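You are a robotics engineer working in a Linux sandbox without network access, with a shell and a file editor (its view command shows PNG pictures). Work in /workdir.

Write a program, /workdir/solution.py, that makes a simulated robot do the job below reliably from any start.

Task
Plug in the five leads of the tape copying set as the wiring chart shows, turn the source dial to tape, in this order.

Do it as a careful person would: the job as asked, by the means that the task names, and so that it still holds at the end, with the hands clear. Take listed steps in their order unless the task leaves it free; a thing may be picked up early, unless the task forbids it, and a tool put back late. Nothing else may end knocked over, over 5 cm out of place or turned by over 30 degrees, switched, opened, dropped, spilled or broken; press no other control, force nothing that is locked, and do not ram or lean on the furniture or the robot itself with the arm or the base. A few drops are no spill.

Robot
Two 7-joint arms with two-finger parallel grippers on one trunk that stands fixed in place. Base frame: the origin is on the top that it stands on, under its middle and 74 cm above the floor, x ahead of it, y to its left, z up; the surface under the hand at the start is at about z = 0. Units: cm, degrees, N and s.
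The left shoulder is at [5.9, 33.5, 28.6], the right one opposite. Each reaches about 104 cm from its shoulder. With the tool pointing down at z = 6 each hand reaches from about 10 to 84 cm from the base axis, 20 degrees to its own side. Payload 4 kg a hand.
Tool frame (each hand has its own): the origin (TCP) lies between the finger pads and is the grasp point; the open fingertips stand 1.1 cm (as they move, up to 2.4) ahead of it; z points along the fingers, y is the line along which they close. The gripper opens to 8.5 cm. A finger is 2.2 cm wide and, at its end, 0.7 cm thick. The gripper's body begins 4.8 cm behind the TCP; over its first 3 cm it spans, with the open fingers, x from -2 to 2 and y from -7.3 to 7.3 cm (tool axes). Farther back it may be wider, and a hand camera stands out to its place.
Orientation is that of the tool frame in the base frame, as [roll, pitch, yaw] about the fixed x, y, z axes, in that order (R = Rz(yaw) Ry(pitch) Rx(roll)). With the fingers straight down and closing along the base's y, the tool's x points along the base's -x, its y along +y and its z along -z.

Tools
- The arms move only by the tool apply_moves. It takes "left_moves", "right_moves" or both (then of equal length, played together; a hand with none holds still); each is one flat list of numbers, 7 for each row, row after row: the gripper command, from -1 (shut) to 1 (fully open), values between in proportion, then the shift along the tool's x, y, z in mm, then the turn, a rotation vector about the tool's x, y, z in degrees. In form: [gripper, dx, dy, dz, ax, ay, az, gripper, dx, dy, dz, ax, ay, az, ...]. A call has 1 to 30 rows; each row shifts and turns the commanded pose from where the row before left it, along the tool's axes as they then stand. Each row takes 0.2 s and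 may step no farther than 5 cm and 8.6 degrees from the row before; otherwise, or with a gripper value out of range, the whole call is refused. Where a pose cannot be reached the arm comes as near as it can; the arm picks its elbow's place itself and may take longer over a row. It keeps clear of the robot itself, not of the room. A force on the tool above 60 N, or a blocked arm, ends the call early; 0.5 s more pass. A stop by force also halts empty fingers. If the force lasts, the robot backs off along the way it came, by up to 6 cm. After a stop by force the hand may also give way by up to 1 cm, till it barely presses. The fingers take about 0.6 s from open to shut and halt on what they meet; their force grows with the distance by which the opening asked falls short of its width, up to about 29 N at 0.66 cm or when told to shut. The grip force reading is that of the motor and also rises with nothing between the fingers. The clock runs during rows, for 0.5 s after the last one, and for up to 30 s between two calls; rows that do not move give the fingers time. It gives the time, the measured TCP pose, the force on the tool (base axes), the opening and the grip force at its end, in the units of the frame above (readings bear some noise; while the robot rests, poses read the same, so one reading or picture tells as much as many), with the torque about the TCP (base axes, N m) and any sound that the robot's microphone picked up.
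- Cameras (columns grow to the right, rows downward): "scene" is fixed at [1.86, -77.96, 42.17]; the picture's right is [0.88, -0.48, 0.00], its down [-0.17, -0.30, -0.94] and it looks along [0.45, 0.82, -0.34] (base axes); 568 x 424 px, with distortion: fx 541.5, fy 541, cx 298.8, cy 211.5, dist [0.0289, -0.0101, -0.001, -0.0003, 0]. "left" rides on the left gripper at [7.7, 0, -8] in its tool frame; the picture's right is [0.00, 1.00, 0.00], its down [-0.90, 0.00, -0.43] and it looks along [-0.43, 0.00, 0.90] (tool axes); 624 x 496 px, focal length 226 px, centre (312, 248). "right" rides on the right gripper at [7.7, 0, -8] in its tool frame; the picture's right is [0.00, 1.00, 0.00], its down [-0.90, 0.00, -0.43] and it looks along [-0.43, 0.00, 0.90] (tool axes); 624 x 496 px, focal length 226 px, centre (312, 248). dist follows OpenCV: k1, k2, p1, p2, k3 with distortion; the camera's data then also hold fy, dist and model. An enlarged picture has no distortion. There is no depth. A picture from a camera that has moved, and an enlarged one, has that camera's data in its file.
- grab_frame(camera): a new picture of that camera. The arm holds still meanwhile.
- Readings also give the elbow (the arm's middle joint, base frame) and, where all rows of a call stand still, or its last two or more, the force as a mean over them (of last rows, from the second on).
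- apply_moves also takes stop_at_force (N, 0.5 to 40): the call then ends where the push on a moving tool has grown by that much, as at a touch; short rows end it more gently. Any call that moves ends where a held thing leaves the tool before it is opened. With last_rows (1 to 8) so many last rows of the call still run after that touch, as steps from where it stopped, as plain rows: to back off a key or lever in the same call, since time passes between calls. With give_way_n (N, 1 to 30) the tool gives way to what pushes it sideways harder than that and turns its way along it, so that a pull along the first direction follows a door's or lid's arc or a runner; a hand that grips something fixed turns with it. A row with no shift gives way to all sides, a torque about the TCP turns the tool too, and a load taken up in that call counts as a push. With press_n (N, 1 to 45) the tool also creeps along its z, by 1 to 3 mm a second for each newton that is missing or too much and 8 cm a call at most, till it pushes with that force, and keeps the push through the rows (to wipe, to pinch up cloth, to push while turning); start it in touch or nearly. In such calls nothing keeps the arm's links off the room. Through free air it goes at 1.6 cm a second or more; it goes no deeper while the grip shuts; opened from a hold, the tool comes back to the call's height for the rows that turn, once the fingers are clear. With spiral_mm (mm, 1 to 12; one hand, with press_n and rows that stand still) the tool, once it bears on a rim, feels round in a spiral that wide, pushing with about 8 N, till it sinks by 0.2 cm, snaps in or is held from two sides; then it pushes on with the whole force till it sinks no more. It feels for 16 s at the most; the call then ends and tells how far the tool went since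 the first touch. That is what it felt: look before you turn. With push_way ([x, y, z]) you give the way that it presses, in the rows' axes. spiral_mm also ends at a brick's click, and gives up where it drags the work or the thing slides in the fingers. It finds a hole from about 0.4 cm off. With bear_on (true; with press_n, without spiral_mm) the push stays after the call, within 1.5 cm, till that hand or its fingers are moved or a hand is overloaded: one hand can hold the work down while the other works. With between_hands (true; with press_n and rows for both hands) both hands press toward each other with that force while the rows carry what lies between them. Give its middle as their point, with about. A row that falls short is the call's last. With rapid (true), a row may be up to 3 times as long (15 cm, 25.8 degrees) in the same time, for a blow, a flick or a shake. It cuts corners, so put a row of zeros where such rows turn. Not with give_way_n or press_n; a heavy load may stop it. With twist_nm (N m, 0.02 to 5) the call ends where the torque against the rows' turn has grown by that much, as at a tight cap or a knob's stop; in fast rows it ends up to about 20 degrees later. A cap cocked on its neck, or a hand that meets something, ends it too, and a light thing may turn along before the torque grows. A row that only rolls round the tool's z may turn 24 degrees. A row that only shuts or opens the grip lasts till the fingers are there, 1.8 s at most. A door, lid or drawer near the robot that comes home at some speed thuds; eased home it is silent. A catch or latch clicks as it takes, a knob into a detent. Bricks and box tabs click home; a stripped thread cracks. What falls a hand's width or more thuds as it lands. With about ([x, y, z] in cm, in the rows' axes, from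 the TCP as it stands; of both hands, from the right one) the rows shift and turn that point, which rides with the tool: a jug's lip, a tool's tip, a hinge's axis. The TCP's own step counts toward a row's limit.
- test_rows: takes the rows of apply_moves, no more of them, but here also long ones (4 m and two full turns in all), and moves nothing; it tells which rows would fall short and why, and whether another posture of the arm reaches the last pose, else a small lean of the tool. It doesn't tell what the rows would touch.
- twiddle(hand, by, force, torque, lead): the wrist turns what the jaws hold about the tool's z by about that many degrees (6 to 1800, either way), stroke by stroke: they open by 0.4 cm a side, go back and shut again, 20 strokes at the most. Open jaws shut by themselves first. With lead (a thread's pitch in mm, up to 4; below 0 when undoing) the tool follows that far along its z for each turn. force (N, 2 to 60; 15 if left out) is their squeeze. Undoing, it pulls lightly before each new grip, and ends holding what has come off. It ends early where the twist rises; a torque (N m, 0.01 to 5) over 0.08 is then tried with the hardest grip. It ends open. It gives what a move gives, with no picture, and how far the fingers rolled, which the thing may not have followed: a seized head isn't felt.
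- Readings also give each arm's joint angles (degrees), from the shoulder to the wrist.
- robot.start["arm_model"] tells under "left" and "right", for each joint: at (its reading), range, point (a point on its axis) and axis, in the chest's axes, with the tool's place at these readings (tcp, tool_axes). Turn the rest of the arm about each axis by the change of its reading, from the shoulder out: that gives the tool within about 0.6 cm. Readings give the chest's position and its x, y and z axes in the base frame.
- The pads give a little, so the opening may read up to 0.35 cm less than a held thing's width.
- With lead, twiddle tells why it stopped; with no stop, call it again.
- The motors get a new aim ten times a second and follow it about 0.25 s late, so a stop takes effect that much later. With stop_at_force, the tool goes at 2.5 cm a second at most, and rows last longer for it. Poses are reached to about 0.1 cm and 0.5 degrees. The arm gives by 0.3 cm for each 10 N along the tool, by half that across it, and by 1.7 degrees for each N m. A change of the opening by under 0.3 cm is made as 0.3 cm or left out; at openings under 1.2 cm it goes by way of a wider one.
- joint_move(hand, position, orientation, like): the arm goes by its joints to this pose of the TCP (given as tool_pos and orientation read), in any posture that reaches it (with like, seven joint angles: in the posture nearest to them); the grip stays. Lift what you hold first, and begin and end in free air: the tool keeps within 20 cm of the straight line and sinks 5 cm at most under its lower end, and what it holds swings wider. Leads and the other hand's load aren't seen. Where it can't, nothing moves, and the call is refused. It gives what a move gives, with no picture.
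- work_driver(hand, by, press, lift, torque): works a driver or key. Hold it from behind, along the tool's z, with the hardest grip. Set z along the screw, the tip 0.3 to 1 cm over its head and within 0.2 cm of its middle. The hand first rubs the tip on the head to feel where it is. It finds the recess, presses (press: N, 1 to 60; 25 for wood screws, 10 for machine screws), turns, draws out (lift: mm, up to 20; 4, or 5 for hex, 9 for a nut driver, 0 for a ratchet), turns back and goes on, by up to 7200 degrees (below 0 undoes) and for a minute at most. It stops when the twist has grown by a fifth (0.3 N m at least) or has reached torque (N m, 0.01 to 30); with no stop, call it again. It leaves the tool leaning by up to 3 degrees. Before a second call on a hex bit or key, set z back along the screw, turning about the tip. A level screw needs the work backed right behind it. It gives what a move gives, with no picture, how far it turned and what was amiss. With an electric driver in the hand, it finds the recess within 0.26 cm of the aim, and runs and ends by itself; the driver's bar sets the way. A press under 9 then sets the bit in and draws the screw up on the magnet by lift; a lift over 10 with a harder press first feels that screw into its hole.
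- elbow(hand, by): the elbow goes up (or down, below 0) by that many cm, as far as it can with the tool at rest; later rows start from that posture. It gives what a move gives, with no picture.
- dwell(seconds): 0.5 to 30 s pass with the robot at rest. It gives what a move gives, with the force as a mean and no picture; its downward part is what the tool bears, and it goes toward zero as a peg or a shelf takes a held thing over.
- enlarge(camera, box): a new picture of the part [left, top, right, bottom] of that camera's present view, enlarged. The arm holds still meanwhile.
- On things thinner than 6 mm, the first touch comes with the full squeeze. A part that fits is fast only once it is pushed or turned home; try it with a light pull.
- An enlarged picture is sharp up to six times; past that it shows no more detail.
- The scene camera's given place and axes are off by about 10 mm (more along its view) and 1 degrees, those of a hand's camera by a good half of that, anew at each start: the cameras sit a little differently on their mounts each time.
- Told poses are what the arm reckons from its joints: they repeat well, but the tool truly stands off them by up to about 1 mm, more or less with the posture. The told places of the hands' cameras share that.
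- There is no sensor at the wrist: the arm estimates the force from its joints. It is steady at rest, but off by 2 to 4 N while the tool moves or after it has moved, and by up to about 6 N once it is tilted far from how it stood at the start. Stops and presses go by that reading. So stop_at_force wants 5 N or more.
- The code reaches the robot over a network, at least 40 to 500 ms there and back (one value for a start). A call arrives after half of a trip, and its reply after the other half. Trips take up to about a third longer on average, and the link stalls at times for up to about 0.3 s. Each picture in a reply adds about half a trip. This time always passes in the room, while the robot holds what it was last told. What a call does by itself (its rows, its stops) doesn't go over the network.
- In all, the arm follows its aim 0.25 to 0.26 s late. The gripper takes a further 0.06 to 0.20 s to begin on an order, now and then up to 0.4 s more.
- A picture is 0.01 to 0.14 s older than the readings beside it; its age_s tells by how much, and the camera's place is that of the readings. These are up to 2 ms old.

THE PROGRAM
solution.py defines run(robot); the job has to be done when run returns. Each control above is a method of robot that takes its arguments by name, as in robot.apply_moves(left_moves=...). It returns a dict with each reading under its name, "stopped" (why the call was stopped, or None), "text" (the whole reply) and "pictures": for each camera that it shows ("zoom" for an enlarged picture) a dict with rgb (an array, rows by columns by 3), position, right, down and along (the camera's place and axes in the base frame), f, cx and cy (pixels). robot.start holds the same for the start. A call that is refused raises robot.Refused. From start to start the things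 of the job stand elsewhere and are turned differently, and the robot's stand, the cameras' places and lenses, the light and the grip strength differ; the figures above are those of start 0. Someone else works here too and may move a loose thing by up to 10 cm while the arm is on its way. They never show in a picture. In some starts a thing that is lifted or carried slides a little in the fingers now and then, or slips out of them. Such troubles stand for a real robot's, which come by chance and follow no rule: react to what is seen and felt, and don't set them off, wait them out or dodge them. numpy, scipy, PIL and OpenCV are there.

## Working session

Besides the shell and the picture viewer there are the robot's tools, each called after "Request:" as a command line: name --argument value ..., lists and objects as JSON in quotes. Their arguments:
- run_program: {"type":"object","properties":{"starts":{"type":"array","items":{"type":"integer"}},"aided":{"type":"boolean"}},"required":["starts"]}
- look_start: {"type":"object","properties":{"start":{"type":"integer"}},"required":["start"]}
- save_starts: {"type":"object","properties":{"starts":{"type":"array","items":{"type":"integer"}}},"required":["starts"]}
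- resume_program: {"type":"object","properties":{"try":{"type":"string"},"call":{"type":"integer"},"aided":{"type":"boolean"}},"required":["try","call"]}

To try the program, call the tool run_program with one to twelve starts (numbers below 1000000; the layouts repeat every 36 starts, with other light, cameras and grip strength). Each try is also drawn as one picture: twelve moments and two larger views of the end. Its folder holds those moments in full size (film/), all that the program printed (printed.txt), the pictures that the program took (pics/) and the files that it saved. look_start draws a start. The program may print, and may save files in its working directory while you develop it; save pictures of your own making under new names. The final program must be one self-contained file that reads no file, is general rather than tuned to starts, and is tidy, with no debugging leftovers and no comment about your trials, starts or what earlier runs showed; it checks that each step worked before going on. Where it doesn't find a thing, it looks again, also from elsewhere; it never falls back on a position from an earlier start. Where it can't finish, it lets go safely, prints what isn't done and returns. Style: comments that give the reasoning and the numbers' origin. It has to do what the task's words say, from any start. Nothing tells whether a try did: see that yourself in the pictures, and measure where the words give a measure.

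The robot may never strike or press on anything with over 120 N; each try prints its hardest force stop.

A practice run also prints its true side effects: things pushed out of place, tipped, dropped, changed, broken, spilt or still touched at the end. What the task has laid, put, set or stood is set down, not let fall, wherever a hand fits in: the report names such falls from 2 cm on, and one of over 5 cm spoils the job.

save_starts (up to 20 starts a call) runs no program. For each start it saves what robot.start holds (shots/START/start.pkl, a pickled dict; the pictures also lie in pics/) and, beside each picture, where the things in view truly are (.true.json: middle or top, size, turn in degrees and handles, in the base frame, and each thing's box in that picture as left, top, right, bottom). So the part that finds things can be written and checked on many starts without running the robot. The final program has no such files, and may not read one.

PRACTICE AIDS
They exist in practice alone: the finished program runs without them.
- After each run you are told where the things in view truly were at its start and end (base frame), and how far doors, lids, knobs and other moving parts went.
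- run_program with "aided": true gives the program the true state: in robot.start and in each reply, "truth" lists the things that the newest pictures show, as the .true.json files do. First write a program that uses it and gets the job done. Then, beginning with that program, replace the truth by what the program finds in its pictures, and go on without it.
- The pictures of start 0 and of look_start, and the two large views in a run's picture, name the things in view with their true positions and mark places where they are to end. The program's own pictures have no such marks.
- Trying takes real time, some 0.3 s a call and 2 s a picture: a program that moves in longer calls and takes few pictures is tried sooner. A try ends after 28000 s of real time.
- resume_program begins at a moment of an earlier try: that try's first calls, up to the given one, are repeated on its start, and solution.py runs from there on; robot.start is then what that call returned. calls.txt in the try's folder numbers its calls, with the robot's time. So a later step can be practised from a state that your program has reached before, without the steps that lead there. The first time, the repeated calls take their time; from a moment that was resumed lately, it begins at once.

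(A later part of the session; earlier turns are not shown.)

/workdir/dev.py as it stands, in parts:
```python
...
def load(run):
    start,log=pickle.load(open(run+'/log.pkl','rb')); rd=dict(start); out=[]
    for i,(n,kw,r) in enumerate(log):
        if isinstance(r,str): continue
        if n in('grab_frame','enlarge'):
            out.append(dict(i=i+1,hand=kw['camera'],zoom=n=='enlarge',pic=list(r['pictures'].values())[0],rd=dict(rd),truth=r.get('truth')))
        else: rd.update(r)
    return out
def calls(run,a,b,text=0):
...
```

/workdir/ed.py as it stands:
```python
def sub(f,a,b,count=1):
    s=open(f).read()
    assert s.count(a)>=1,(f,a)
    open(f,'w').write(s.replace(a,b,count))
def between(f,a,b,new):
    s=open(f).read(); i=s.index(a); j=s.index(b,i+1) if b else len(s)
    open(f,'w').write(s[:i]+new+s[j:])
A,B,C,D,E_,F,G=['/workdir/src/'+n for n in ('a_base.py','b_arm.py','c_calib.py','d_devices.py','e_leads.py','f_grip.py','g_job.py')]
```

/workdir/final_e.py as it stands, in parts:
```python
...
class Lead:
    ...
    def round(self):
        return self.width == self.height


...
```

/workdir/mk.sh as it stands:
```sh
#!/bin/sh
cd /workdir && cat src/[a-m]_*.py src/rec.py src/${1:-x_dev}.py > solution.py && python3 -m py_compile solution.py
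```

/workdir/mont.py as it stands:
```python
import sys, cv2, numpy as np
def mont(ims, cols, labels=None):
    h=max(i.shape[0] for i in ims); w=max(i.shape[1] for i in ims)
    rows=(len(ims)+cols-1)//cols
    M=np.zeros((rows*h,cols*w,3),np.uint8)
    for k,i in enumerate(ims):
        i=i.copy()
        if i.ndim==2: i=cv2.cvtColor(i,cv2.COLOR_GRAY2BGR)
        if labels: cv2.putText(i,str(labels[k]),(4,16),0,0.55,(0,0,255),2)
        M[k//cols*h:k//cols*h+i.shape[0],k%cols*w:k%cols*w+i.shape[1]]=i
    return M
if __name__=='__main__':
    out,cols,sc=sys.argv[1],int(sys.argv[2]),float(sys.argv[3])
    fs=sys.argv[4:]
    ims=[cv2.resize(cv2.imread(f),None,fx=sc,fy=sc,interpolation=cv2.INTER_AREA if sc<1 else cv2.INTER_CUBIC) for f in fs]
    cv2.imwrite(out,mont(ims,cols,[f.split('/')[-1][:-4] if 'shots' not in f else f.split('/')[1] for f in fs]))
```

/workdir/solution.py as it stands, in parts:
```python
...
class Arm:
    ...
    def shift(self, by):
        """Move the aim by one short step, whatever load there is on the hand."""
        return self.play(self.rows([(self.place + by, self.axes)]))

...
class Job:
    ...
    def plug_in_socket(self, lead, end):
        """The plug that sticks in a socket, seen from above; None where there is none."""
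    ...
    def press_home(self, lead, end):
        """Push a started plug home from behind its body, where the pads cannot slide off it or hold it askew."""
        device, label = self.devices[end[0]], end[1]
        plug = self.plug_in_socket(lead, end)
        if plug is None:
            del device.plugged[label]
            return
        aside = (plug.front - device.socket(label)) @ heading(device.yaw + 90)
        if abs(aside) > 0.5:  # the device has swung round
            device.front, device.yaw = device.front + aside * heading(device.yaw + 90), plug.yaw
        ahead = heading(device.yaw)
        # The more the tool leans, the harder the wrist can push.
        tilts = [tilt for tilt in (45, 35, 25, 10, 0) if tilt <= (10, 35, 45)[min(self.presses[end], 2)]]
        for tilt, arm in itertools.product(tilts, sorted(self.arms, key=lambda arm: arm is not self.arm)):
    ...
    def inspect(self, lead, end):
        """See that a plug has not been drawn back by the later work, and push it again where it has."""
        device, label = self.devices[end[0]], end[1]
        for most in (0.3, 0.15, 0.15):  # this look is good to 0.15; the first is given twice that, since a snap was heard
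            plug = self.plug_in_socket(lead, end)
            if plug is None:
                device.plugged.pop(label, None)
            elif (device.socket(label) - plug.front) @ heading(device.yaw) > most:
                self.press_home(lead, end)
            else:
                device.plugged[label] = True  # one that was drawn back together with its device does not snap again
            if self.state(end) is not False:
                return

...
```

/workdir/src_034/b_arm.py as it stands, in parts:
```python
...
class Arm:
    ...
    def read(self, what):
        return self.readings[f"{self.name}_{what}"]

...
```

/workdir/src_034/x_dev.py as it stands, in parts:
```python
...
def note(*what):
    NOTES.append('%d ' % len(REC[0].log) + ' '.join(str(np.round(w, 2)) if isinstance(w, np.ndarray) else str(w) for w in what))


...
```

View /workdir/v/a.png

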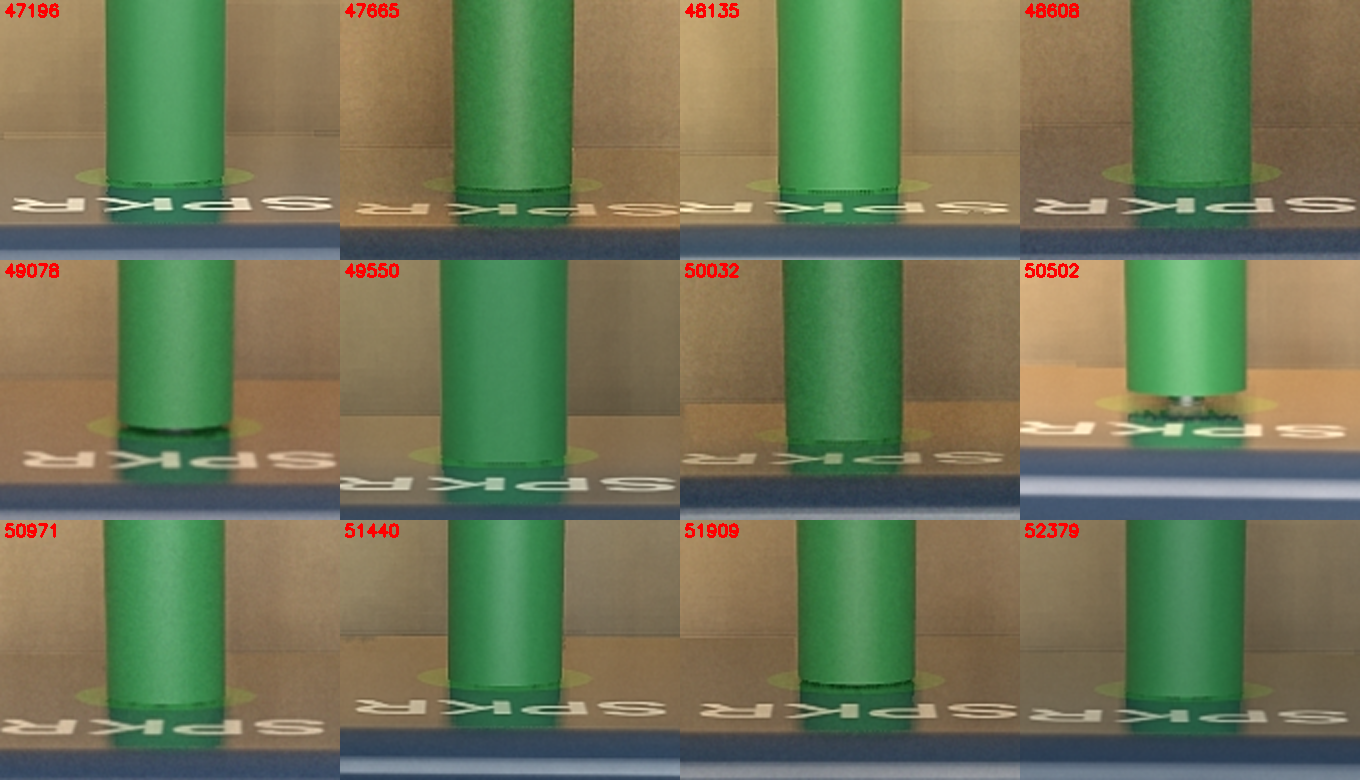

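```bash
cd /workdir && python3 - <<'E'
import glob,re,collections
rows=[]
for f in sorted(glob.glob('runs/0[234]*/notes.txt')):
    if f<'runs/026': continue
    L=open(f).read().split('\n'); done={}
    for k,l in enumerate(L):
        m=re.match(r"(\d+) DONE (\(.*?\))",l)
        if m:
            steps=0;j=k-1
            while 'step' in L[j]: steps+=1;j-=1
            done[m[2]]=(int(m[1]),steps,L[j][:70])
        m=re.search(r"in socket (\(.*\)) \[\s*(\S+)\s+(\S+)\s*\]",l)
        if m and m[1] in done: rows.append((float(m[2]),f.split('/')[1],m[1],done[m[1]]))
print(len(rows)); 
import numpy as np
for name,sel in (('snap in enter',[r for r in rows if r[3][1]==0]),('snap in drive',[r for r in rows if r[3][1]>0])):
    a=np.array([r[0] for r in sel]); print(name,len(a),sorted(collections.Counter(np.round(a,2)).items()))
for r in sorted(rows,reverse=True)[:16]: print(r)
E
grep -n "def drive" -A26 src/b_arm.py
```

```text
551
snap in enter 198 [(np.float64(0.0), 30), (np.float64(0.01), 1), (np.float64(0.02), 2), (np.float64(0.03), 154), (np.float64(0.04), 2), (np.float64(0.05), 1), (np.float64(0.07), 2), (np.float64(0.1), 1), (np.float64(0.13), 3), (np.float64(0.17), 1), (np.float64(0.27), 1)]
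snap in drive 353 [(np.float64(-0.01), 2), (np.float64(0.0), 51), (np.float64(0.01), 1), (np.float64(0.02), 1), (np.float64(0.03), 286), (np.float64(0.04), 3), (np.float64(0.05), 1), (np.float64(0.07), 2), (np.float64(0.1), 3), (np.float64(0.13), 2), (np.float64(0.16), 1)]
(0.27, '028_start19', "('audio converter', 'SPKR')", (714, 0, '713 pushed short 0.30 higher 0.06 [2.2, 1.1, -4.3] True'))
(0.17, '029_start37', "('audio converter', 'SPKR')", (539, 0, '538 pushed short 0.13 higher 0.06 [1.8, 1.2, -2.0] True'))
(0.16, '031_start53', "('small speaker', 'IN')", (682, 6, '675 pushed short 0.14 higher 0.06 [-3.3, 0.2, -0.2] False'))
(0.13, '042_start113', "('small speaker', 'IN')", (626, 0, '625 pushed short 0.25 higher 0.06 [0.8, -0.4, -1.7] True'))
(0.13, '031_start71', "('cassette player', '9V IN')", (478, 4, '473 pushed short 0.44 higher 0.06 [-1.7, 0.3, -0.1] False'))
(0.13, '031_start46', "('cassette player', 'PLAY L')", (309, 12, '296 pushed short 0.51 higher 0.06 [-1.6, 0.3, -3.1] False'))
(0.13, '031_start46', "('cassette player', '9V IN')", (458, 0, '457 pushed short 0.12 higher 0.06 [2.3, -0.2, -2.5] True'))
(0.13, '029_start44', "('small speaker', 'IN')", (632, 0, '631 pushed short 0.01 higher 0.06 [2.6, -0.7, -1.4] True'))
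(0.1, '042_start137', "('audio converter', 'IN L')", (336, 4, '331 pushed short 0.53 higher 0.06 [-1.7, -0.2, 0.4] False'))
(0.1, '042_start121', "('audio converter', 'SPKR')", (688, 4, '683 pushed short 0.46 higher 0.06 [2.0, 0.4, 1.7] False'))
(0.1, '042_start115', "('audio converter', 'IN L')", (295, 5, '289 pushed short -0.02 higher 0.06 [1.8, -1.0, -0.5] False'))
(0.1, '028_start5', "('audio converter', 'DATA')", (526, 0, '525 pushed short 0.24 higher 0.26 [1.6, -1.4, -2.6] True'))
(0.07, '042_start115', "('audio converter', 'IN R')", (329, 0, '328 pushed short 0.03 higher 0.06 [2.8, 1.1, -2.5] True'))
(0.07, '031_start36', "('disk drive', 'DATA')", (636, 6, '629 pushed short 0.63 higher 0.26 [2.1, -0.5, -2.2] False'))
(0.07, '029_start57', "('small speaker', 'IN')", (638, 0, '637 pushed short 0.04 higher 0.06 [2.8, 1.6, -0.4] True'))
(0.07, '029_start40', "('small speaker', 'IN')", (686, 4, '681 pushed short 0.47 higher 0.06 [-2.1, 0.2, -1.4] False'))
93:    def drive(self, way, distance):
94-        """Push a started plug on, by distance at the most, till it snaps home; then take the load off.
95-
96-        The arm gives unevenly, so a plain push also loads the plug sideways, which jams it. Each step therefore
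97-        yields to the side load, by about two thirds of the arm's own give, but does not follow a device that turns.
98-        A plug that still sticks is rocked to each side with about 4 N, which is what the force reading may be off."""
99-        start, ordered, across = self.place, np.zeros(3), np.cross(UP, way)
100-        most = PUSH / max(-self.axes[2, 2], 0.7)
101-        for rock in [0 * UP] * 12 + [0.25 * side for side in (UP, -UP, across, -across) for _ in range(3)]:
102-            force = np.array(self.read("contact_force"))
103-            push = -force @ way
104-            gone = (self.place - start) @ way
105-            if self.snapped or gone > distance:
106-                break
107-            step = np.clip((most - push) * 0.05, -0.1, 0.3) * way + (force + push * way) * (0.04, 0.04, 0.03) \
108-                + 0.6 * (start + gone * way + rock - self.place)
109-            ordered += step
110-            stopped = self.shift(step)["stopped"]
111-            note('   step', (self.place - start) @ turned([0, 0, yaw_and_tilt(self.axes)[0]]), self.read("contact_force"), self.snapped or '', stopped or '')
112-            if stopped:
113-                return
114-        self.shift(self.place - start - ordered - 0.1 * way)
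115-
116-    def set_opening(self, opening):
117-        self.opening = opening
118-        return self.play([[opening / FULL_GAP * 2 - 1, 0, 0, 0, 0, 0, 0]] * 2)
119-
```

```bash
cd /workdir && ls runs/028_start19 runs/029_start37 | head -20; python3 - <<'E'
from dev import *
import os
ims=[];lab=[]
for run,c,end in (('028_start19',714,'SPKR'),('029_start37',539,'SPKR'),('031_start53',682,"'IN')"),('042_start113',626,"'IN')"),('031_start46',458,'9V IN'),('031_start46',309,'PLAY L'),('031_start71',478,'9V IN'),('028_start5',526,"converter', 'DATA")):
    r='runs/'+run
    if not os.path.exists(r+'/log.pkl'): print('no log',run); continue
    if c in (714,539,626): print(run); calls(r,c-2,c+2)
    i=[int(l.split()[0]) for l in open(r+'/notes.txt') if 'in socket' in l and end in l][-1]
    im=[l for l in load(r) if l['i']==i][0]['pic']['rgb'][270:420,230:400,::-1]
    ims.append(cv2.resize(im,None,fx=2,fy=2,interpolation=cv2.INTER_CUBIC)); lab.append(run[4:])
cv2.imwrite('v/a.png',mont(ims,4,lab))
E
```

```text
runs/028_start19:
calls.txt
dev.pkl
film
film.png
log.pkl
notes.txt
pics
printed.txt
solution.py

runs/029_start37:
calls.txt
dev.pkl
film
film.png
log.pkl
notes.txt
pics
printed.txt
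028_start19
712 1280.9 r 1 sum [-3.  0. -1.]  [43.61, -15.48, 5.68] [-180.0, 3.0, -179.8] F [0.3, 0.7, -1.4] gap 1.2 31.2  
713 1284.1 r 18 sum [-34.  -0.   2.] {'stop_at_force': 15} [45.21, -15.46, 5.52] [180.0, 2.7, -179.6] F [2.2, 1.1, -4.3] gap 1.2 31.8 snap stopped in row 13 (right hand): the forc
714 1285.0 r 1 sum [ 1.  0. -0.]  [45.11, -15.43, 5.5] [179.9, 2.7, -179.7] F [3.1, 1.3, -3.9] gap 1.2 31.4  
715 1286.6 r 2 sum [0. 0. 0.]  [45.11, -15.42, 5.5] [-179.9, 2.6, -179.6] F [-0.3, 0.2, -0.4] gap 2.64 0.1  
716 1287.6 r 2 sum [  3.  -0. -40.]  [44.37, -15.49, 9.64] [-180.0, 2.7, -179.7] F [0.2, -0.1, -1.7] gap 2.64 0.2  
029_start37
537 915.1 r 1 sum [-2.  0. -0.]  [43.17, -18.9, 5.42] [179.9, 9.0, 179.7] F [0.3, 0.8, 0.3] gap 1.2 29.1  
538 918.3 r 17 sum [-34.   0.   5.] {'stop_at_force': 15} [45.03, -18.91, 5.42] [179.8, 8.8, 180.0] F [1.8, 1.2, -2.0] gap 1.2 29.0 snap stopped in row 13 (right hand): the forc
539 919.1 r 1 sum [ 1. -0. -0.]  [44.88, -18.89, 5.4] [179.6, 9.2, -180.0] F [2.5, 2.4, -4.5] gap 1.2 28.7  
540 920.9 r 2 sum [0. 0. 0.]  [44.88, -18.88, 5.39] [179.7, 9.2, 180.0] F [-0.8, 1.4, -1.0] gap 2.55 0.0  
541 921.9 r 2 sum [ -1.   0. -40.]  [44.22, -18.98, 9.53] [179.7, 9.3, 179.9] F [-0.7, 0.3, -0.2] gap 2.55 0.1  
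042_start113
624 1047.0 r 1 sum [-3. -0.  0.]  [43.52, -45.82, 5.41] [-180.0, 9.0, -179.6] F [1.5, -1.2, -2.4] gap 1.15 30.9  
625 1050.2 r 17 sum [-34.  -0.   5.] {'stop_at_force': 15} [45.15, -45.71, 5.39] [-179.9, 8.8, -179.4] F [0.8, -0.4, -1.7] gap 1.15 30.8 snap stopped in row 13 (right hand): the forc
626 1051.0 r 1 sum [ 1.  0. -0.]  [45.12, -45.73, 5.37] [-179.9, 9.3, -179.6] F [1.6, 0.7, -4.1] gap 1.15 31.0  
627 1052.6 r 2 sum [0. 0. 0.]  [45.1, -45.8, 5.4] [-179.8, 9.2, -179.8] F [1.2, -1.0, -1.9] gap 2.56 0.0  
628 1053.6 r 2 sum [ -1.  -0. -40.]  [44.51, -45.84, 9.48] [-179.8, 9.3, -179.8] F [2.3, 0.1, -0.9] gap 2.56 0.0  
```

View /workdir/v/a.png

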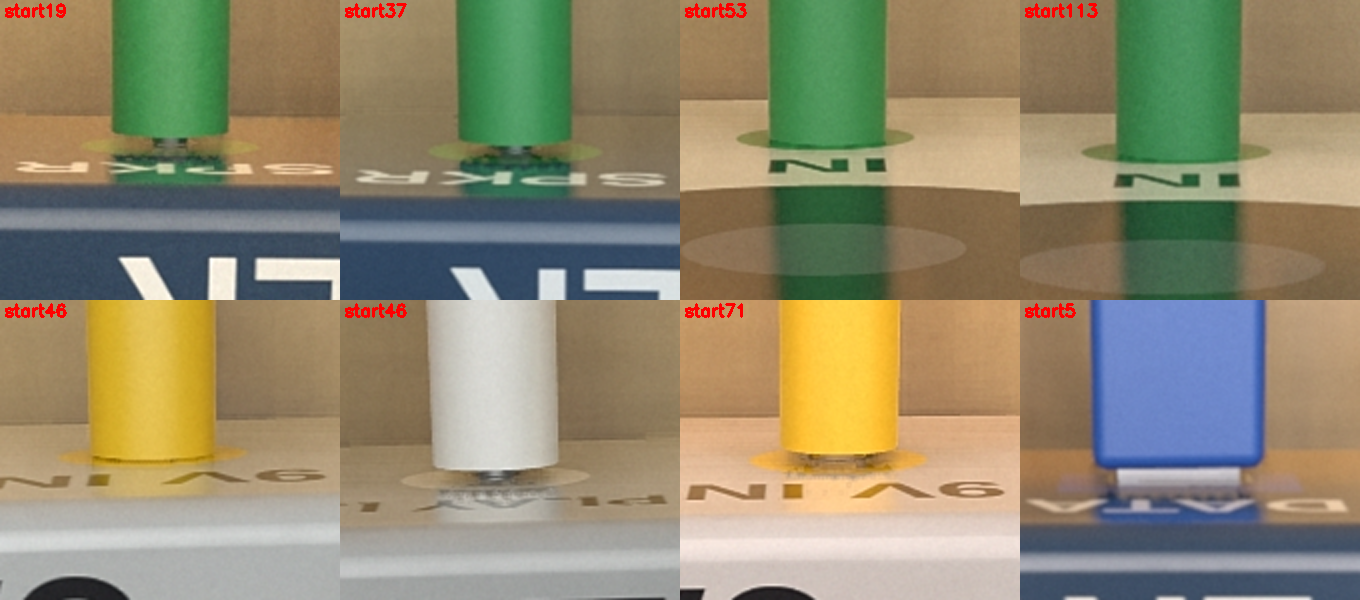

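```bash
cd /workdir && cat > t38.py <<'E'
import glob,re,pickle,sys,numpy as np
out=[]
for f in sorted(sum((glob.glob(p+'/notes.txt') for p in sys.argv[1:]),[])):
    run=f[:-10]; L=open(f).read().split('\n')
    start,log=pickle.load(open(run+'/log.pkl','rb'))
    gaps={m[1]:float(m[2]) for m in (re.search(r"in socket (\(.*\)) \[\s*(\S+)\s+(\S+)\s*\]",l) for l in L) if m}
    for k,l in enumerate(L):
        m=re.match(r"(\d+) DONE (\(.*?\))",l)
        if not m or m[2] not in gaps: continue
        c=int(m[1]); kw=log[c-1][1]; h='left' if 'left_moves' in kw else 'right'
        x=[log[i-1][2][h+'_tool_pos'][0] for i in (c-1,c,c+1)]; F=[-log[i-1][2][h+'_contact_force'][0] for i in (c-1,c,c+1)]
        out.append((('step' in L[k-1]),gaps[m[2]],F[0],x[1]-x[0],F[1],x[2]-x[1],run[5:],m[2]))
    del log
pickle.dump(out,open('v/unload.pkl','wb'))
np.set_printoptions(precision=2,suppress=True)
for d in (False,True):
    a=np.array([o[1:6] for o in out if o[0]==d])
    if not len(a): continue
    print('drive' if d else 'enter',len(a))
    for n,col in zip(('gap','push at snap','moved while unloading','push after','moved on opening'),a.T): print('  ',n,np.percentile(col,[0,5,25,50,75,95,100]))
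for o in sorted(out,key=lambda o:-o[1])[:8]: print(o[0],np.array(o[1:6]),o[6:])
E
timeout 570 python3 t38.py 'runs/042_*' 'runs/031_*'
```

```text
enter 89
   gap [0.   0.   0.03 0.03 0.03 0.03 0.13]
   push at snap [-3.8  -3.16  0.5   1.5   2.5   3.9   5.4 ]
   moved while unloading [-0.2  -0.07 -0.02 -0.02 -0.01  0.    0.01]
   push after [-5.4  -4.   -2.   -1.    0.1   1.86  3.7 ]
   moved on opening [-0.22 -0.13 -0.09 -0.03  0.    0.01  0.01]
drive 151
   gap [0.   0.   0.03 0.03 0.03 0.04 0.16]
   push at snap [11.3  12.5  14.25 16.5  19.3  22.4  26.9 ]
   moved while unloading [-0.19 -0.09 -0.05 -0.04 -0.03  0.    0.06]
   push after [-5.6  -3.55 -1.8  -0.8  -0.    1.6   5.  ]
   moved on opening [-0.21 -0.14 -0.08  0.    0.    0.01  0.13]
True [ 0.16 16.1  -0.07  3.4  -0.1 ] ('031_start53', "('small speaker', 'IN')")
True [ 0.13 26.9  -0.09  1.6   0.02] ('031_start46', "('cassette player', 'PLAY L')")
False [ 0.13 -2.3  -0.16 -2.6   0.01] ('031_start46', "('cassette player', '9V IN')")
True [ 0.13 15.4  -0.03 -0.4  -0.1 ] ('031_start71', "('cassette player', '9V IN')")
False [ 0.13 -0.8  -0.03 -1.6  -0.02] ('042_start113', "('small speaker', 'IN')")
True [ 0.1  12.8  -0.03 -2.5  -0.21] ('042_start115', "('audio converter', 'IN L')")
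True [ 0.1  15.9  -0.02 -3.5  -0.01] ('042_start121', "('audio converter', 'SPKR')")
True [ 0.1  14.   -0.01 -0.9  -0.13] ('042_start137', "('audio converter', 'IN L')")
```

```bash
cd /workdir && python3 - <<'E'
from ed import *
sub(B, '''till it snaps home; then take the load off.
''', '''till it snaps home; then take most of the load off.
''')
sub(B, '''which is what the force reading may be off."""
        start, ordered, across''', '''which is what the force reading may be off.
        Its catch has some 0.2 of free play, so it is pushed on till it bears, and is left with a push rather than a pull."""
        start, ordered, across''')
sub(B, 'if self.snapped or gone > distance:', 'if (self.snapped and push > 8) or gone > distance:')
sub(B, 'self.shift(self.place - start - ordered - 0.1 * way)', 'self.shift(self.place - start - ordered + 0.1 * way)')
between(G, '''        """See that a plug has not been drawn back by the later work''', '''            plug = self.plug_in_socket(lead, end)
            if plug is None:
                device.plugged.pop''', '''        """See that a plug still sits flush after the later work, and push it again where it does not."""
        device, label = self.devices[end[0]], end[1]
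        # A flush plug looks up to 0.05 short and one that is off its catch 0.3 or more; a push leaves nothing in between.
        for most in (0.09, 0.2, 0.2):
''')
sub(G, "# one that was drawn back together with its device does not snap again", "# one that had not left its catch does not snap again")
E
./mk.sh; grep -n "def drive" -A23 solution.py | cut -c1-135; grep -n "def inspect" -A15 solution.py
```

```text
171:    def drive(self, way, distance):
172-        """Push a started plug on, by distance at the most, till it snaps home; then take most of the load off.
173-
174-        The arm gives unevenly, so a plain push also loads the plug sideways, which jams it. Each step therefore
175-        yields to the side load, by about two thirds of the arm's own give, but does not follow a device that turns.
176-        A plug that still sticks is rocked to each side with about 4 N, which is what the force reading may be off.
177-        Its catch has some 0.2 of free play, so it is pushed on till it bears, and is left with a push rather than a pull."""
178-        start, ordered, across = self.place, np.zeros(3), np.cross(UP, way)
179-        most = PUSH / max(-self.axes[2, 2], 0.7)
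180-        for rock in [0 * UP] * 12 + [0.25 * side for side in (UP, -UP, across, -across) for _ in range(3)]:
181-            force = np.array(self.read("contact_force"))
182-            push = -force @ way
183-            gone = (self.place - start) @ way
184-            if (self.snapped and push > 8) or gone > distance:
185-                break
186-            step = np.clip((most - push) * 0.05, -0.1, 0.3) * way + (force + push * way) * (0.04, 0.04, 0.03) \
187-                + 0.6 * (start + gone * way + rock - self.place)
188-            ordered += step
189-            stopped = self.shift(step)["stopped"]
190-            note('   step', (self.place - start) @ turned([0, 0, yaw_and_tilt(self.axes)[0]]), self.read("contact_force"), self.sna
191-            if stopped:
192-                return
193-        self.shift(self.place - start - ordered + 0.1 * way)
194-
1453:    def inspect(self, lead, end):
1454-        """See that a plug still sits flush after the later work, and push it again where it does not."""
1455-        device, label = self.devices[end[0]], end[1]
1456-        # A flush plug looks up to 0.05 short and one that is off its catch 0.3 or more; a push leaves nothing in between.
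1457-        for most in (0.09, 0.2, 0.2):
1458-            plug = self.plug_in_socket(lead, end)
1459-            if plug is None:
1460-                device.plugged.pop(label, None)
1461-            elif (device.socket(label) - plug.front) @ heading(device.yaw) > most:
1462-                self.press_home(lead, end)
1463-            else:
1464-                device.plugged[label] = True  # one that had not left its catch does not snap again
1465-            if self.state(end) is not False:
1466-                return
1467-
1468-    def work(self):
```

Request:
run_program --starts '[50502,19,46,71]'

```text
start 50502: the program ran to its end; ended at 1451 s after 702 calls; force stops 0; side effects: none; picture: runs/052_start50502/film.png
truly, at the start (base frame, cm): red lead middle [24.8, 23.9, 0.3]; red plug middle [35.3, 30.1, 0.6], turned -74.0 degrees; red plug middle [37.1, 24.0, 0.6], turned -74.0 degrees; yellow lead middle [26.0, 11.0, 0.3]; yellow plug middle [37.0, 16.1, 0.6], turned -80.0 degrees; yellow plug middle [38.0, 9.8, 0.6], turned -80.0 degrees; green lead middle [25.4, -1.9, 0.3]; green plug middle [37.4, -4.7, 0.6], turned -118.0 degrees; green plug middle [34.4, -10.3, 0.6], turned -118.0 degrees; white lead middle [27.5, -22.0, 0.2]; white plug middle [38.3, -17.4, 0.6], turned -74.0 degrees; white plug middle [40.0, -23.5, 0.6], turned -74.0 degrees; blue lead middle [25.0, -35.3, 0.3]; blue plug middle [32.9, -26.2, 0.5], turned -57.0 degrees; blue plug middle [36.4, -31.5, 0.5], turned -57.0 degrees; source dial middle [52.1, -12.4, 8.1], turned to 0.0 degrees (shut 0.0, open 120.0)
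truly, at the end (base frame, cm): red lead middle [34.3, -2.7, 1.9]; red plug middle [45.9, 3.3, 3.6], turned -90.0 degrees; red plug middle [45.9, -8.3, 3.6], turned -91.0 degrees; yellow lead middle [34.3, 22.8, 1.6]; yellow plug middle [45.7, 27.5, 3.6], turned -91.0 degrees; yellow plug middle [45.7, 19.1, 3.6], turned -90.0 degrees; green lead middle [35.1, -29.8, 1.8]; green plug middle [45.8, -19.9, 3.6], turned -90.0 degrees; green plug middle [45.9, -40.3, 3.6], turned -91.0 degrees; white lead middle [34.5, 2.5, 1.8]; white plug middle [45.8, 7.1, 3.6], turned -90.0 degrees; white plug middle [45.9, -4.7, 3.6], turned -91.0 degrees; blue lead middle [34.4, -22.3, 1.7]; blue plug middle [45.6, -16.0, 3.6], turned -90.0 degrees; blue plug middle [45.7, -28.7, 3.6], turned -91.0 degrees; source dial middle [52.9, -12.4, 8.1], turned to 120.0 degrees (shut 0.0, open 120.0)
truly, parts that move: source dial turns from 0 (shut) to 120 (open) degrees: 0 at the start, 0 to 120 on the way, 120 at the end
real 1556 seated 10 dial True started 0 troubles 0

start 19: the program ran to its end; ended at 1336 s after 770 calls; force stops 0; side effects: none; picture: runs/052_start19/film.png
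truly, at the start (base frame, cm): red lead middle [21.0, 34.1, 0.3]; red plug middle [33.2, 32.9, 0.6], turned -111.0 degrees; red plug middle [31.0, 26.9, 0.6], turned -111.0 degrees; yellow lead middle [24.1, 19.1, 0.3]; yellow plug middle [35.5, 14.8, 0.6], turned -126.0 degrees; yellow plug middle [31.2, 9.3, 0.6], turned -126.0 degrees; green lead middle [30.6, 10.3, 0.3]; green plug middle [42.7, 12.7, 0.6], turned -93.0 degrees; green plug middle [42.3, 6.3, 0.6], turned -93.0 degrees; white lead middle [28.4, -22.8, 0.3]; white plug middle [38.9, -16.2, 0.6], turned -68.0 degrees; white plug middle [40.2, -21.4, 0.6], turned -69.0 degrees; blue lead middle [19.1, -19.9, 0.4]; blue plug middle [31.7, -22.8, 0.6], turned -112.0 degrees; blue plug middle [26.8, -27.9, 0.7], turned -116.0 degrees; source dial middle [51.8, -8.0, 8.1], turned to 0.0 degrees (shut 0.0, open 120.0)
truly, at the end (base frame, cm): red lead middle [34.3, 2.3, 1.9]; red plug middle [45.9, 8.7, 3.6], turned -90.0 degrees; red plug middle [45.8, -3.8, 3.6], turned -91.0 degrees; yellow lead middle [34.4, 29.0, 1.6]; yellow plug middle [45.7, 34.2, 3.6], turned -90.0 degrees; yellow plug middle [45.7, 24.5, 3.6], turned -90.0 degrees; green lead middle [34.7, -23.9, 1.7]; green plug middle [45.7, -15.4, 3.6], turned -91.0 degrees; green plug middle [45.9, -32.8, 3.6], turned -90.0 degrees; white lead middle [34.4, 6.0, 1.7]; white plug middle [45.9, 12.5, 3.6], turned -90.0 degrees; white plug middle [45.9, -0.2, 3.6], turned -91.0 degrees; blue lead middle [34.4, -17.0, 1.5]; blue plug middle [45.5, -11.5, 3.6], turned -91.0 degrees; blue plug middle [45.6, -23.2, 3.6], turned -91.0 degrees; source dial middle [52.8, -7.9, 8.1], turned to 120.0 degrees (shut 0.0, open 120.0)
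truly, parts that move: source dial turns from 0 (shut) to 120 (open) degrees: 0 at the start, 0 to 120 on the way, 120 at the end
real 1602 seated 10 dial True started 1 troubles 0

start 46: the program ran to its end; ended at 1345 s after 724 calls; force stops 0; side effects: none; picture: runs/052_start46/film.png
truly, at the start (base frame, cm): red lead middle [26.1, 29.7, 0.3]; red plug middle [38.4, 30.3, 0.6], turned -102.0 degrees; red plug middle [37.0, 24.1, 0.6], turned -102.0 degrees; yellow lead middle [21.8, 11.3, 0.3]; yellow plug middle [32.2, 17.5, 0.6], turned -74.0 degrees; yellow plug middle [33.9, 11.4, 0.6], turned -74.0 degrees; green lead middle [28.4, 1.3, 0.3]; green plug middle [40.7, 1.9, 0.6], turned -102.0 degrees; green plug middle [39.3, -4.4, 0.6], turned -102.0 degrees; white lead middle [27.3, -16.5, 0.3]; white plug middle [37.2, -9.2, 0.6], turned -69.0 degrees; white plug middle [39.5, -15.1, 0.6], turned -69.0 degrees; blue lead middle [24.1, -33.0, 0.3]; blue plug middle [34.3, -26.7, 0.5], turned -74.0 degrees; blue plug middle [36.1, -32.8, 0.5], turned -74.0 degrees; source dial middle [52.2, -6.5, 8.1], turned to 0.0 degrees (shut 0.0, open 120.0)
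truly, at the end (base frame, cm): red lead middle [34.2, 2.9, 1.9]; red plug middle [45.8, 8.7, 3.6], turned -90.0 degrees; red plug middle [45.9, -2.3, 3.6], turned -91.0 degrees; yellow lead middle [34.3, 28.8, 1.6]; yellow plug middle [45.7, 33.9, 3.6], turned -89.0 degrees; yellow plug middle [45.5, 24.5, 3.6], turned -90.0 degrees; green lead middle [34.9, -23.2, 1.7]; green plug middle [45.8, -13.9, 3.6], turned -90.0 degrees; green plug middle [45.9, -32.9, 3.6], turned -89.0 degrees; white lead middle [34.3, 7.1, 1.8]; white plug middle [45.9, 12.5, 3.6], turned -90.0 degrees; white plug middle [45.9, 1.3, 3.6], turned -91.0 degrees; blue lead middle [34.3, -15.6, 1.7]; blue plug middle [45.6, -10.0, 3.6], turned -90.0 degrees; blue plug middle [45.7, -21.4, 3.6], turned -91.0 degrees; source dial middle [52.9, -6.4, 8.1], turned to 120.0 degrees (shut 0.0, open 120.0)
truly, parts that move: source dial turns from 0 (shut) to 120 (open) degrees: 0 at the start, 0 to 120 on the way, 120 at the end
real 1509 seated 10 dial True started 0 troubles 0

start 71: the program ran to its end; ended at 1326 s after 739 calls; force stops 0; side effects: none; picture: runs/052_start71/film.png
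truly, at the start (base frame, cm): red lead middle [15.9, 22.6, 0.3]; red plug middle [28.0, 21.4, 0.6], turned -111.0 degrees; red plug middle [25.8, 15.2, 0.6], turned -113.0 degrees; yellow lead middle [25.7, 15.0, 0.3]; yellow plug middle [37.7, 14.5, 0.6], turned -108.0 degrees; yellow plug middle [35.8, 8.4, 0.6], turned -108.0 degrees; green lead middle [23.1, -6.5, 0.3]; green plug middle [33.4, 1.4, 0.6], turned -62.0 degrees; green plug middle [34.2, -4.1, 0.6], turned -61.0 degrees; white lead middle [27.6, -13.9, 0.4]; white plug middle [39.8, -12.1, 0.6], turned -89.0 degrees; white plug middle [39.0, -18.2, 0.6], turned -99.0 degrees; blue lead middle [23.9, -21.7, 0.3]; blue plug middle [35.3, -25.8, 0.5], turned -126.0 degrees; blue plug middle [31.6, -31.0, 0.5], turned -126.0 degrees; source dial middle [50.9, -7.0, 8.1], turned to 0.0 degrees (shut 0.0, open 120.0)
truly, at the end (base frame, cm): red lead middle [34.4, 3.1, 1.7]; red plug middle [45.9, 9.1, 3.6], turned -90.0 degrees; red plug middle [45.8, -2.7, 3.6], turned -91.0 degrees; yellow lead middle [34.5, 30.3, 1.6]; yellow plug middle [45.7, 36.6, 3.6], turned -89.0 degrees; yellow plug middle [45.7, 24.9, 3.6], turned -90.0 degrees; green lead middle [34.8, -23.7, 1.8]; green plug middle [45.5, -14.3, 3.6], turned -91.0 degrees; green plug middle [45.9, -33.2, 3.6], turned -90.0 degrees; white lead middle [35.6, 7.2, 2.1]; white plug middle [45.9, 12.9, 3.6], turned 90.0 degrees; white plug middle [45.9, 0.9, 3.6], turned 88.0 degrees; blue lead middle [34.3, -16.7, 1.7]; blue plug middle [45.4, -10.4, 3.6], turned -91.0 degrees; blue plug middle [45.7, -23.2, 3.6], turned -91.0 degrees; source dial middle [52.8, -6.9, 8.1], turned to 120.0 degrees (shut 0.0, open 120.0)
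truly, parts that move: source dial turns from 0 (shut) to 120 (open) degrees: 0 at the start, 0 to 120 on the way, 120 at the end
real 1564 seated 10 dial True started 0 troubles 0
```

```bash
cd /workdir && python3 t38.py 'runs/052_*'; grep -h "TROUBLE\|regrip" runs/052_*/notes.txt | cut -c1-140; python3 mkfinal.py; cp solution.py final_f.py
```

```text
drive 40
   gap [ 0.   -0.    0.03  0.03  0.03  0.03  0.13]
   push at snap [ 8.3   8.49 11.32 15.55 19.3  22.7  25.1 ]
   moved while unloading [-0.07 -0.04 -0.03 -0.02 -0.01  0.01  0.08]
   push after [-2.7  -0.79  2.33  3.25  4.45  5.73  6.7 ]
   moved on opening [-0.12 -0.01  0.02  0.09  0.12  0.15  0.2 ]
True [ 0.13 25.1  -0.04  5.7   0.12] ('052_start19', "('small speaker', 'IN')")
True [ 0.03 12.   -0.03  2.4   0.09] ('052_start19', "('cassette player', 'PLAY L')")
True [ 0.03 21.8  -0.03  4.8   0.08] ('052_start19', "('audio converter', 'IN L')")
True [ 0.03 22.7  -0.01  3.8   0.1 ] ('052_start19', "('audio converter', 'IN R')")
True [ 0.03 20.3  -0.04  3.7   0.09] ('052_start19', "('cassette player', 'PLAY R')")
True [ 0.03 14.8  -0.04  1.8   0.11] ('052_start19', "('cassette player', '9V IN')")
True [ 0.03 20.2  -0.07  3.4   0.15] ('052_start19', "('battery pack', '9V OUT')")
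True [ 0.03 12.4  -0.01 -0.7   0.  ] ('052_start19', "('audio converter', 'DATA')")
686 regrip tilt 10 right 0.76
same code as src_031: False | lines 1499 | longest 128
```

```bash
cd /workdir && cmp solution.py final_f.py && grep -c "note(\|pickle" solution.py; python3 -c "print([36*(4001+17*i)+l for i,l in enumerate((2,5,7,9,13,15,19,20,22,26,29,34))])"; cat > seats.py <<'E'
import cv2,glob,json,sys,numpy as np
rows=[]
for r in sorted(glob.glob(sys.argv[1])):
    F=sorted(glob.glob(r+'/pics/*_zoom.json'),key=lambda f:int(f.split('/')[-1].split('_')[0]))
    Z=[(f,json.load(open(f))) for f in F]
    S=[(f,j) for f,j in Z if 1100<j['f']<1200 and j['position'][2]>23 and j['position'][0]>37]
    last=[]
    for f,j in reversed(S):
        if all(abs(j['position'][1]-k['position'][1])>1.5 for _,k in last): last.append((f,j))
    last=sorted(last[:10],key=lambda s:s[1]['position'][1])
    row=np.hstack([cv2.imread(f[:-4]+'png')[295:405,242:382] for f,j in last]+[np.zeros((110,140,3),np.uint8)]*(10-len(last)))
    cv2.putText(row,r.split('start')[1],(2,14),0,.5,(0,0,255),2); rows.append(row)
    print(r.split('start')[1],'seat looks',len(S),'surveys',sum(j['position'][2]>40 for f,j in Z)//2,end=' | ')
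cv2.imwrite('v/a.png',np.vstack(rows))
E
```

```text
0
[144038, 144653, 145267, 145881, 146497, 147111, 147727, 148340, 148954, 149570, 150185, 150802]
```

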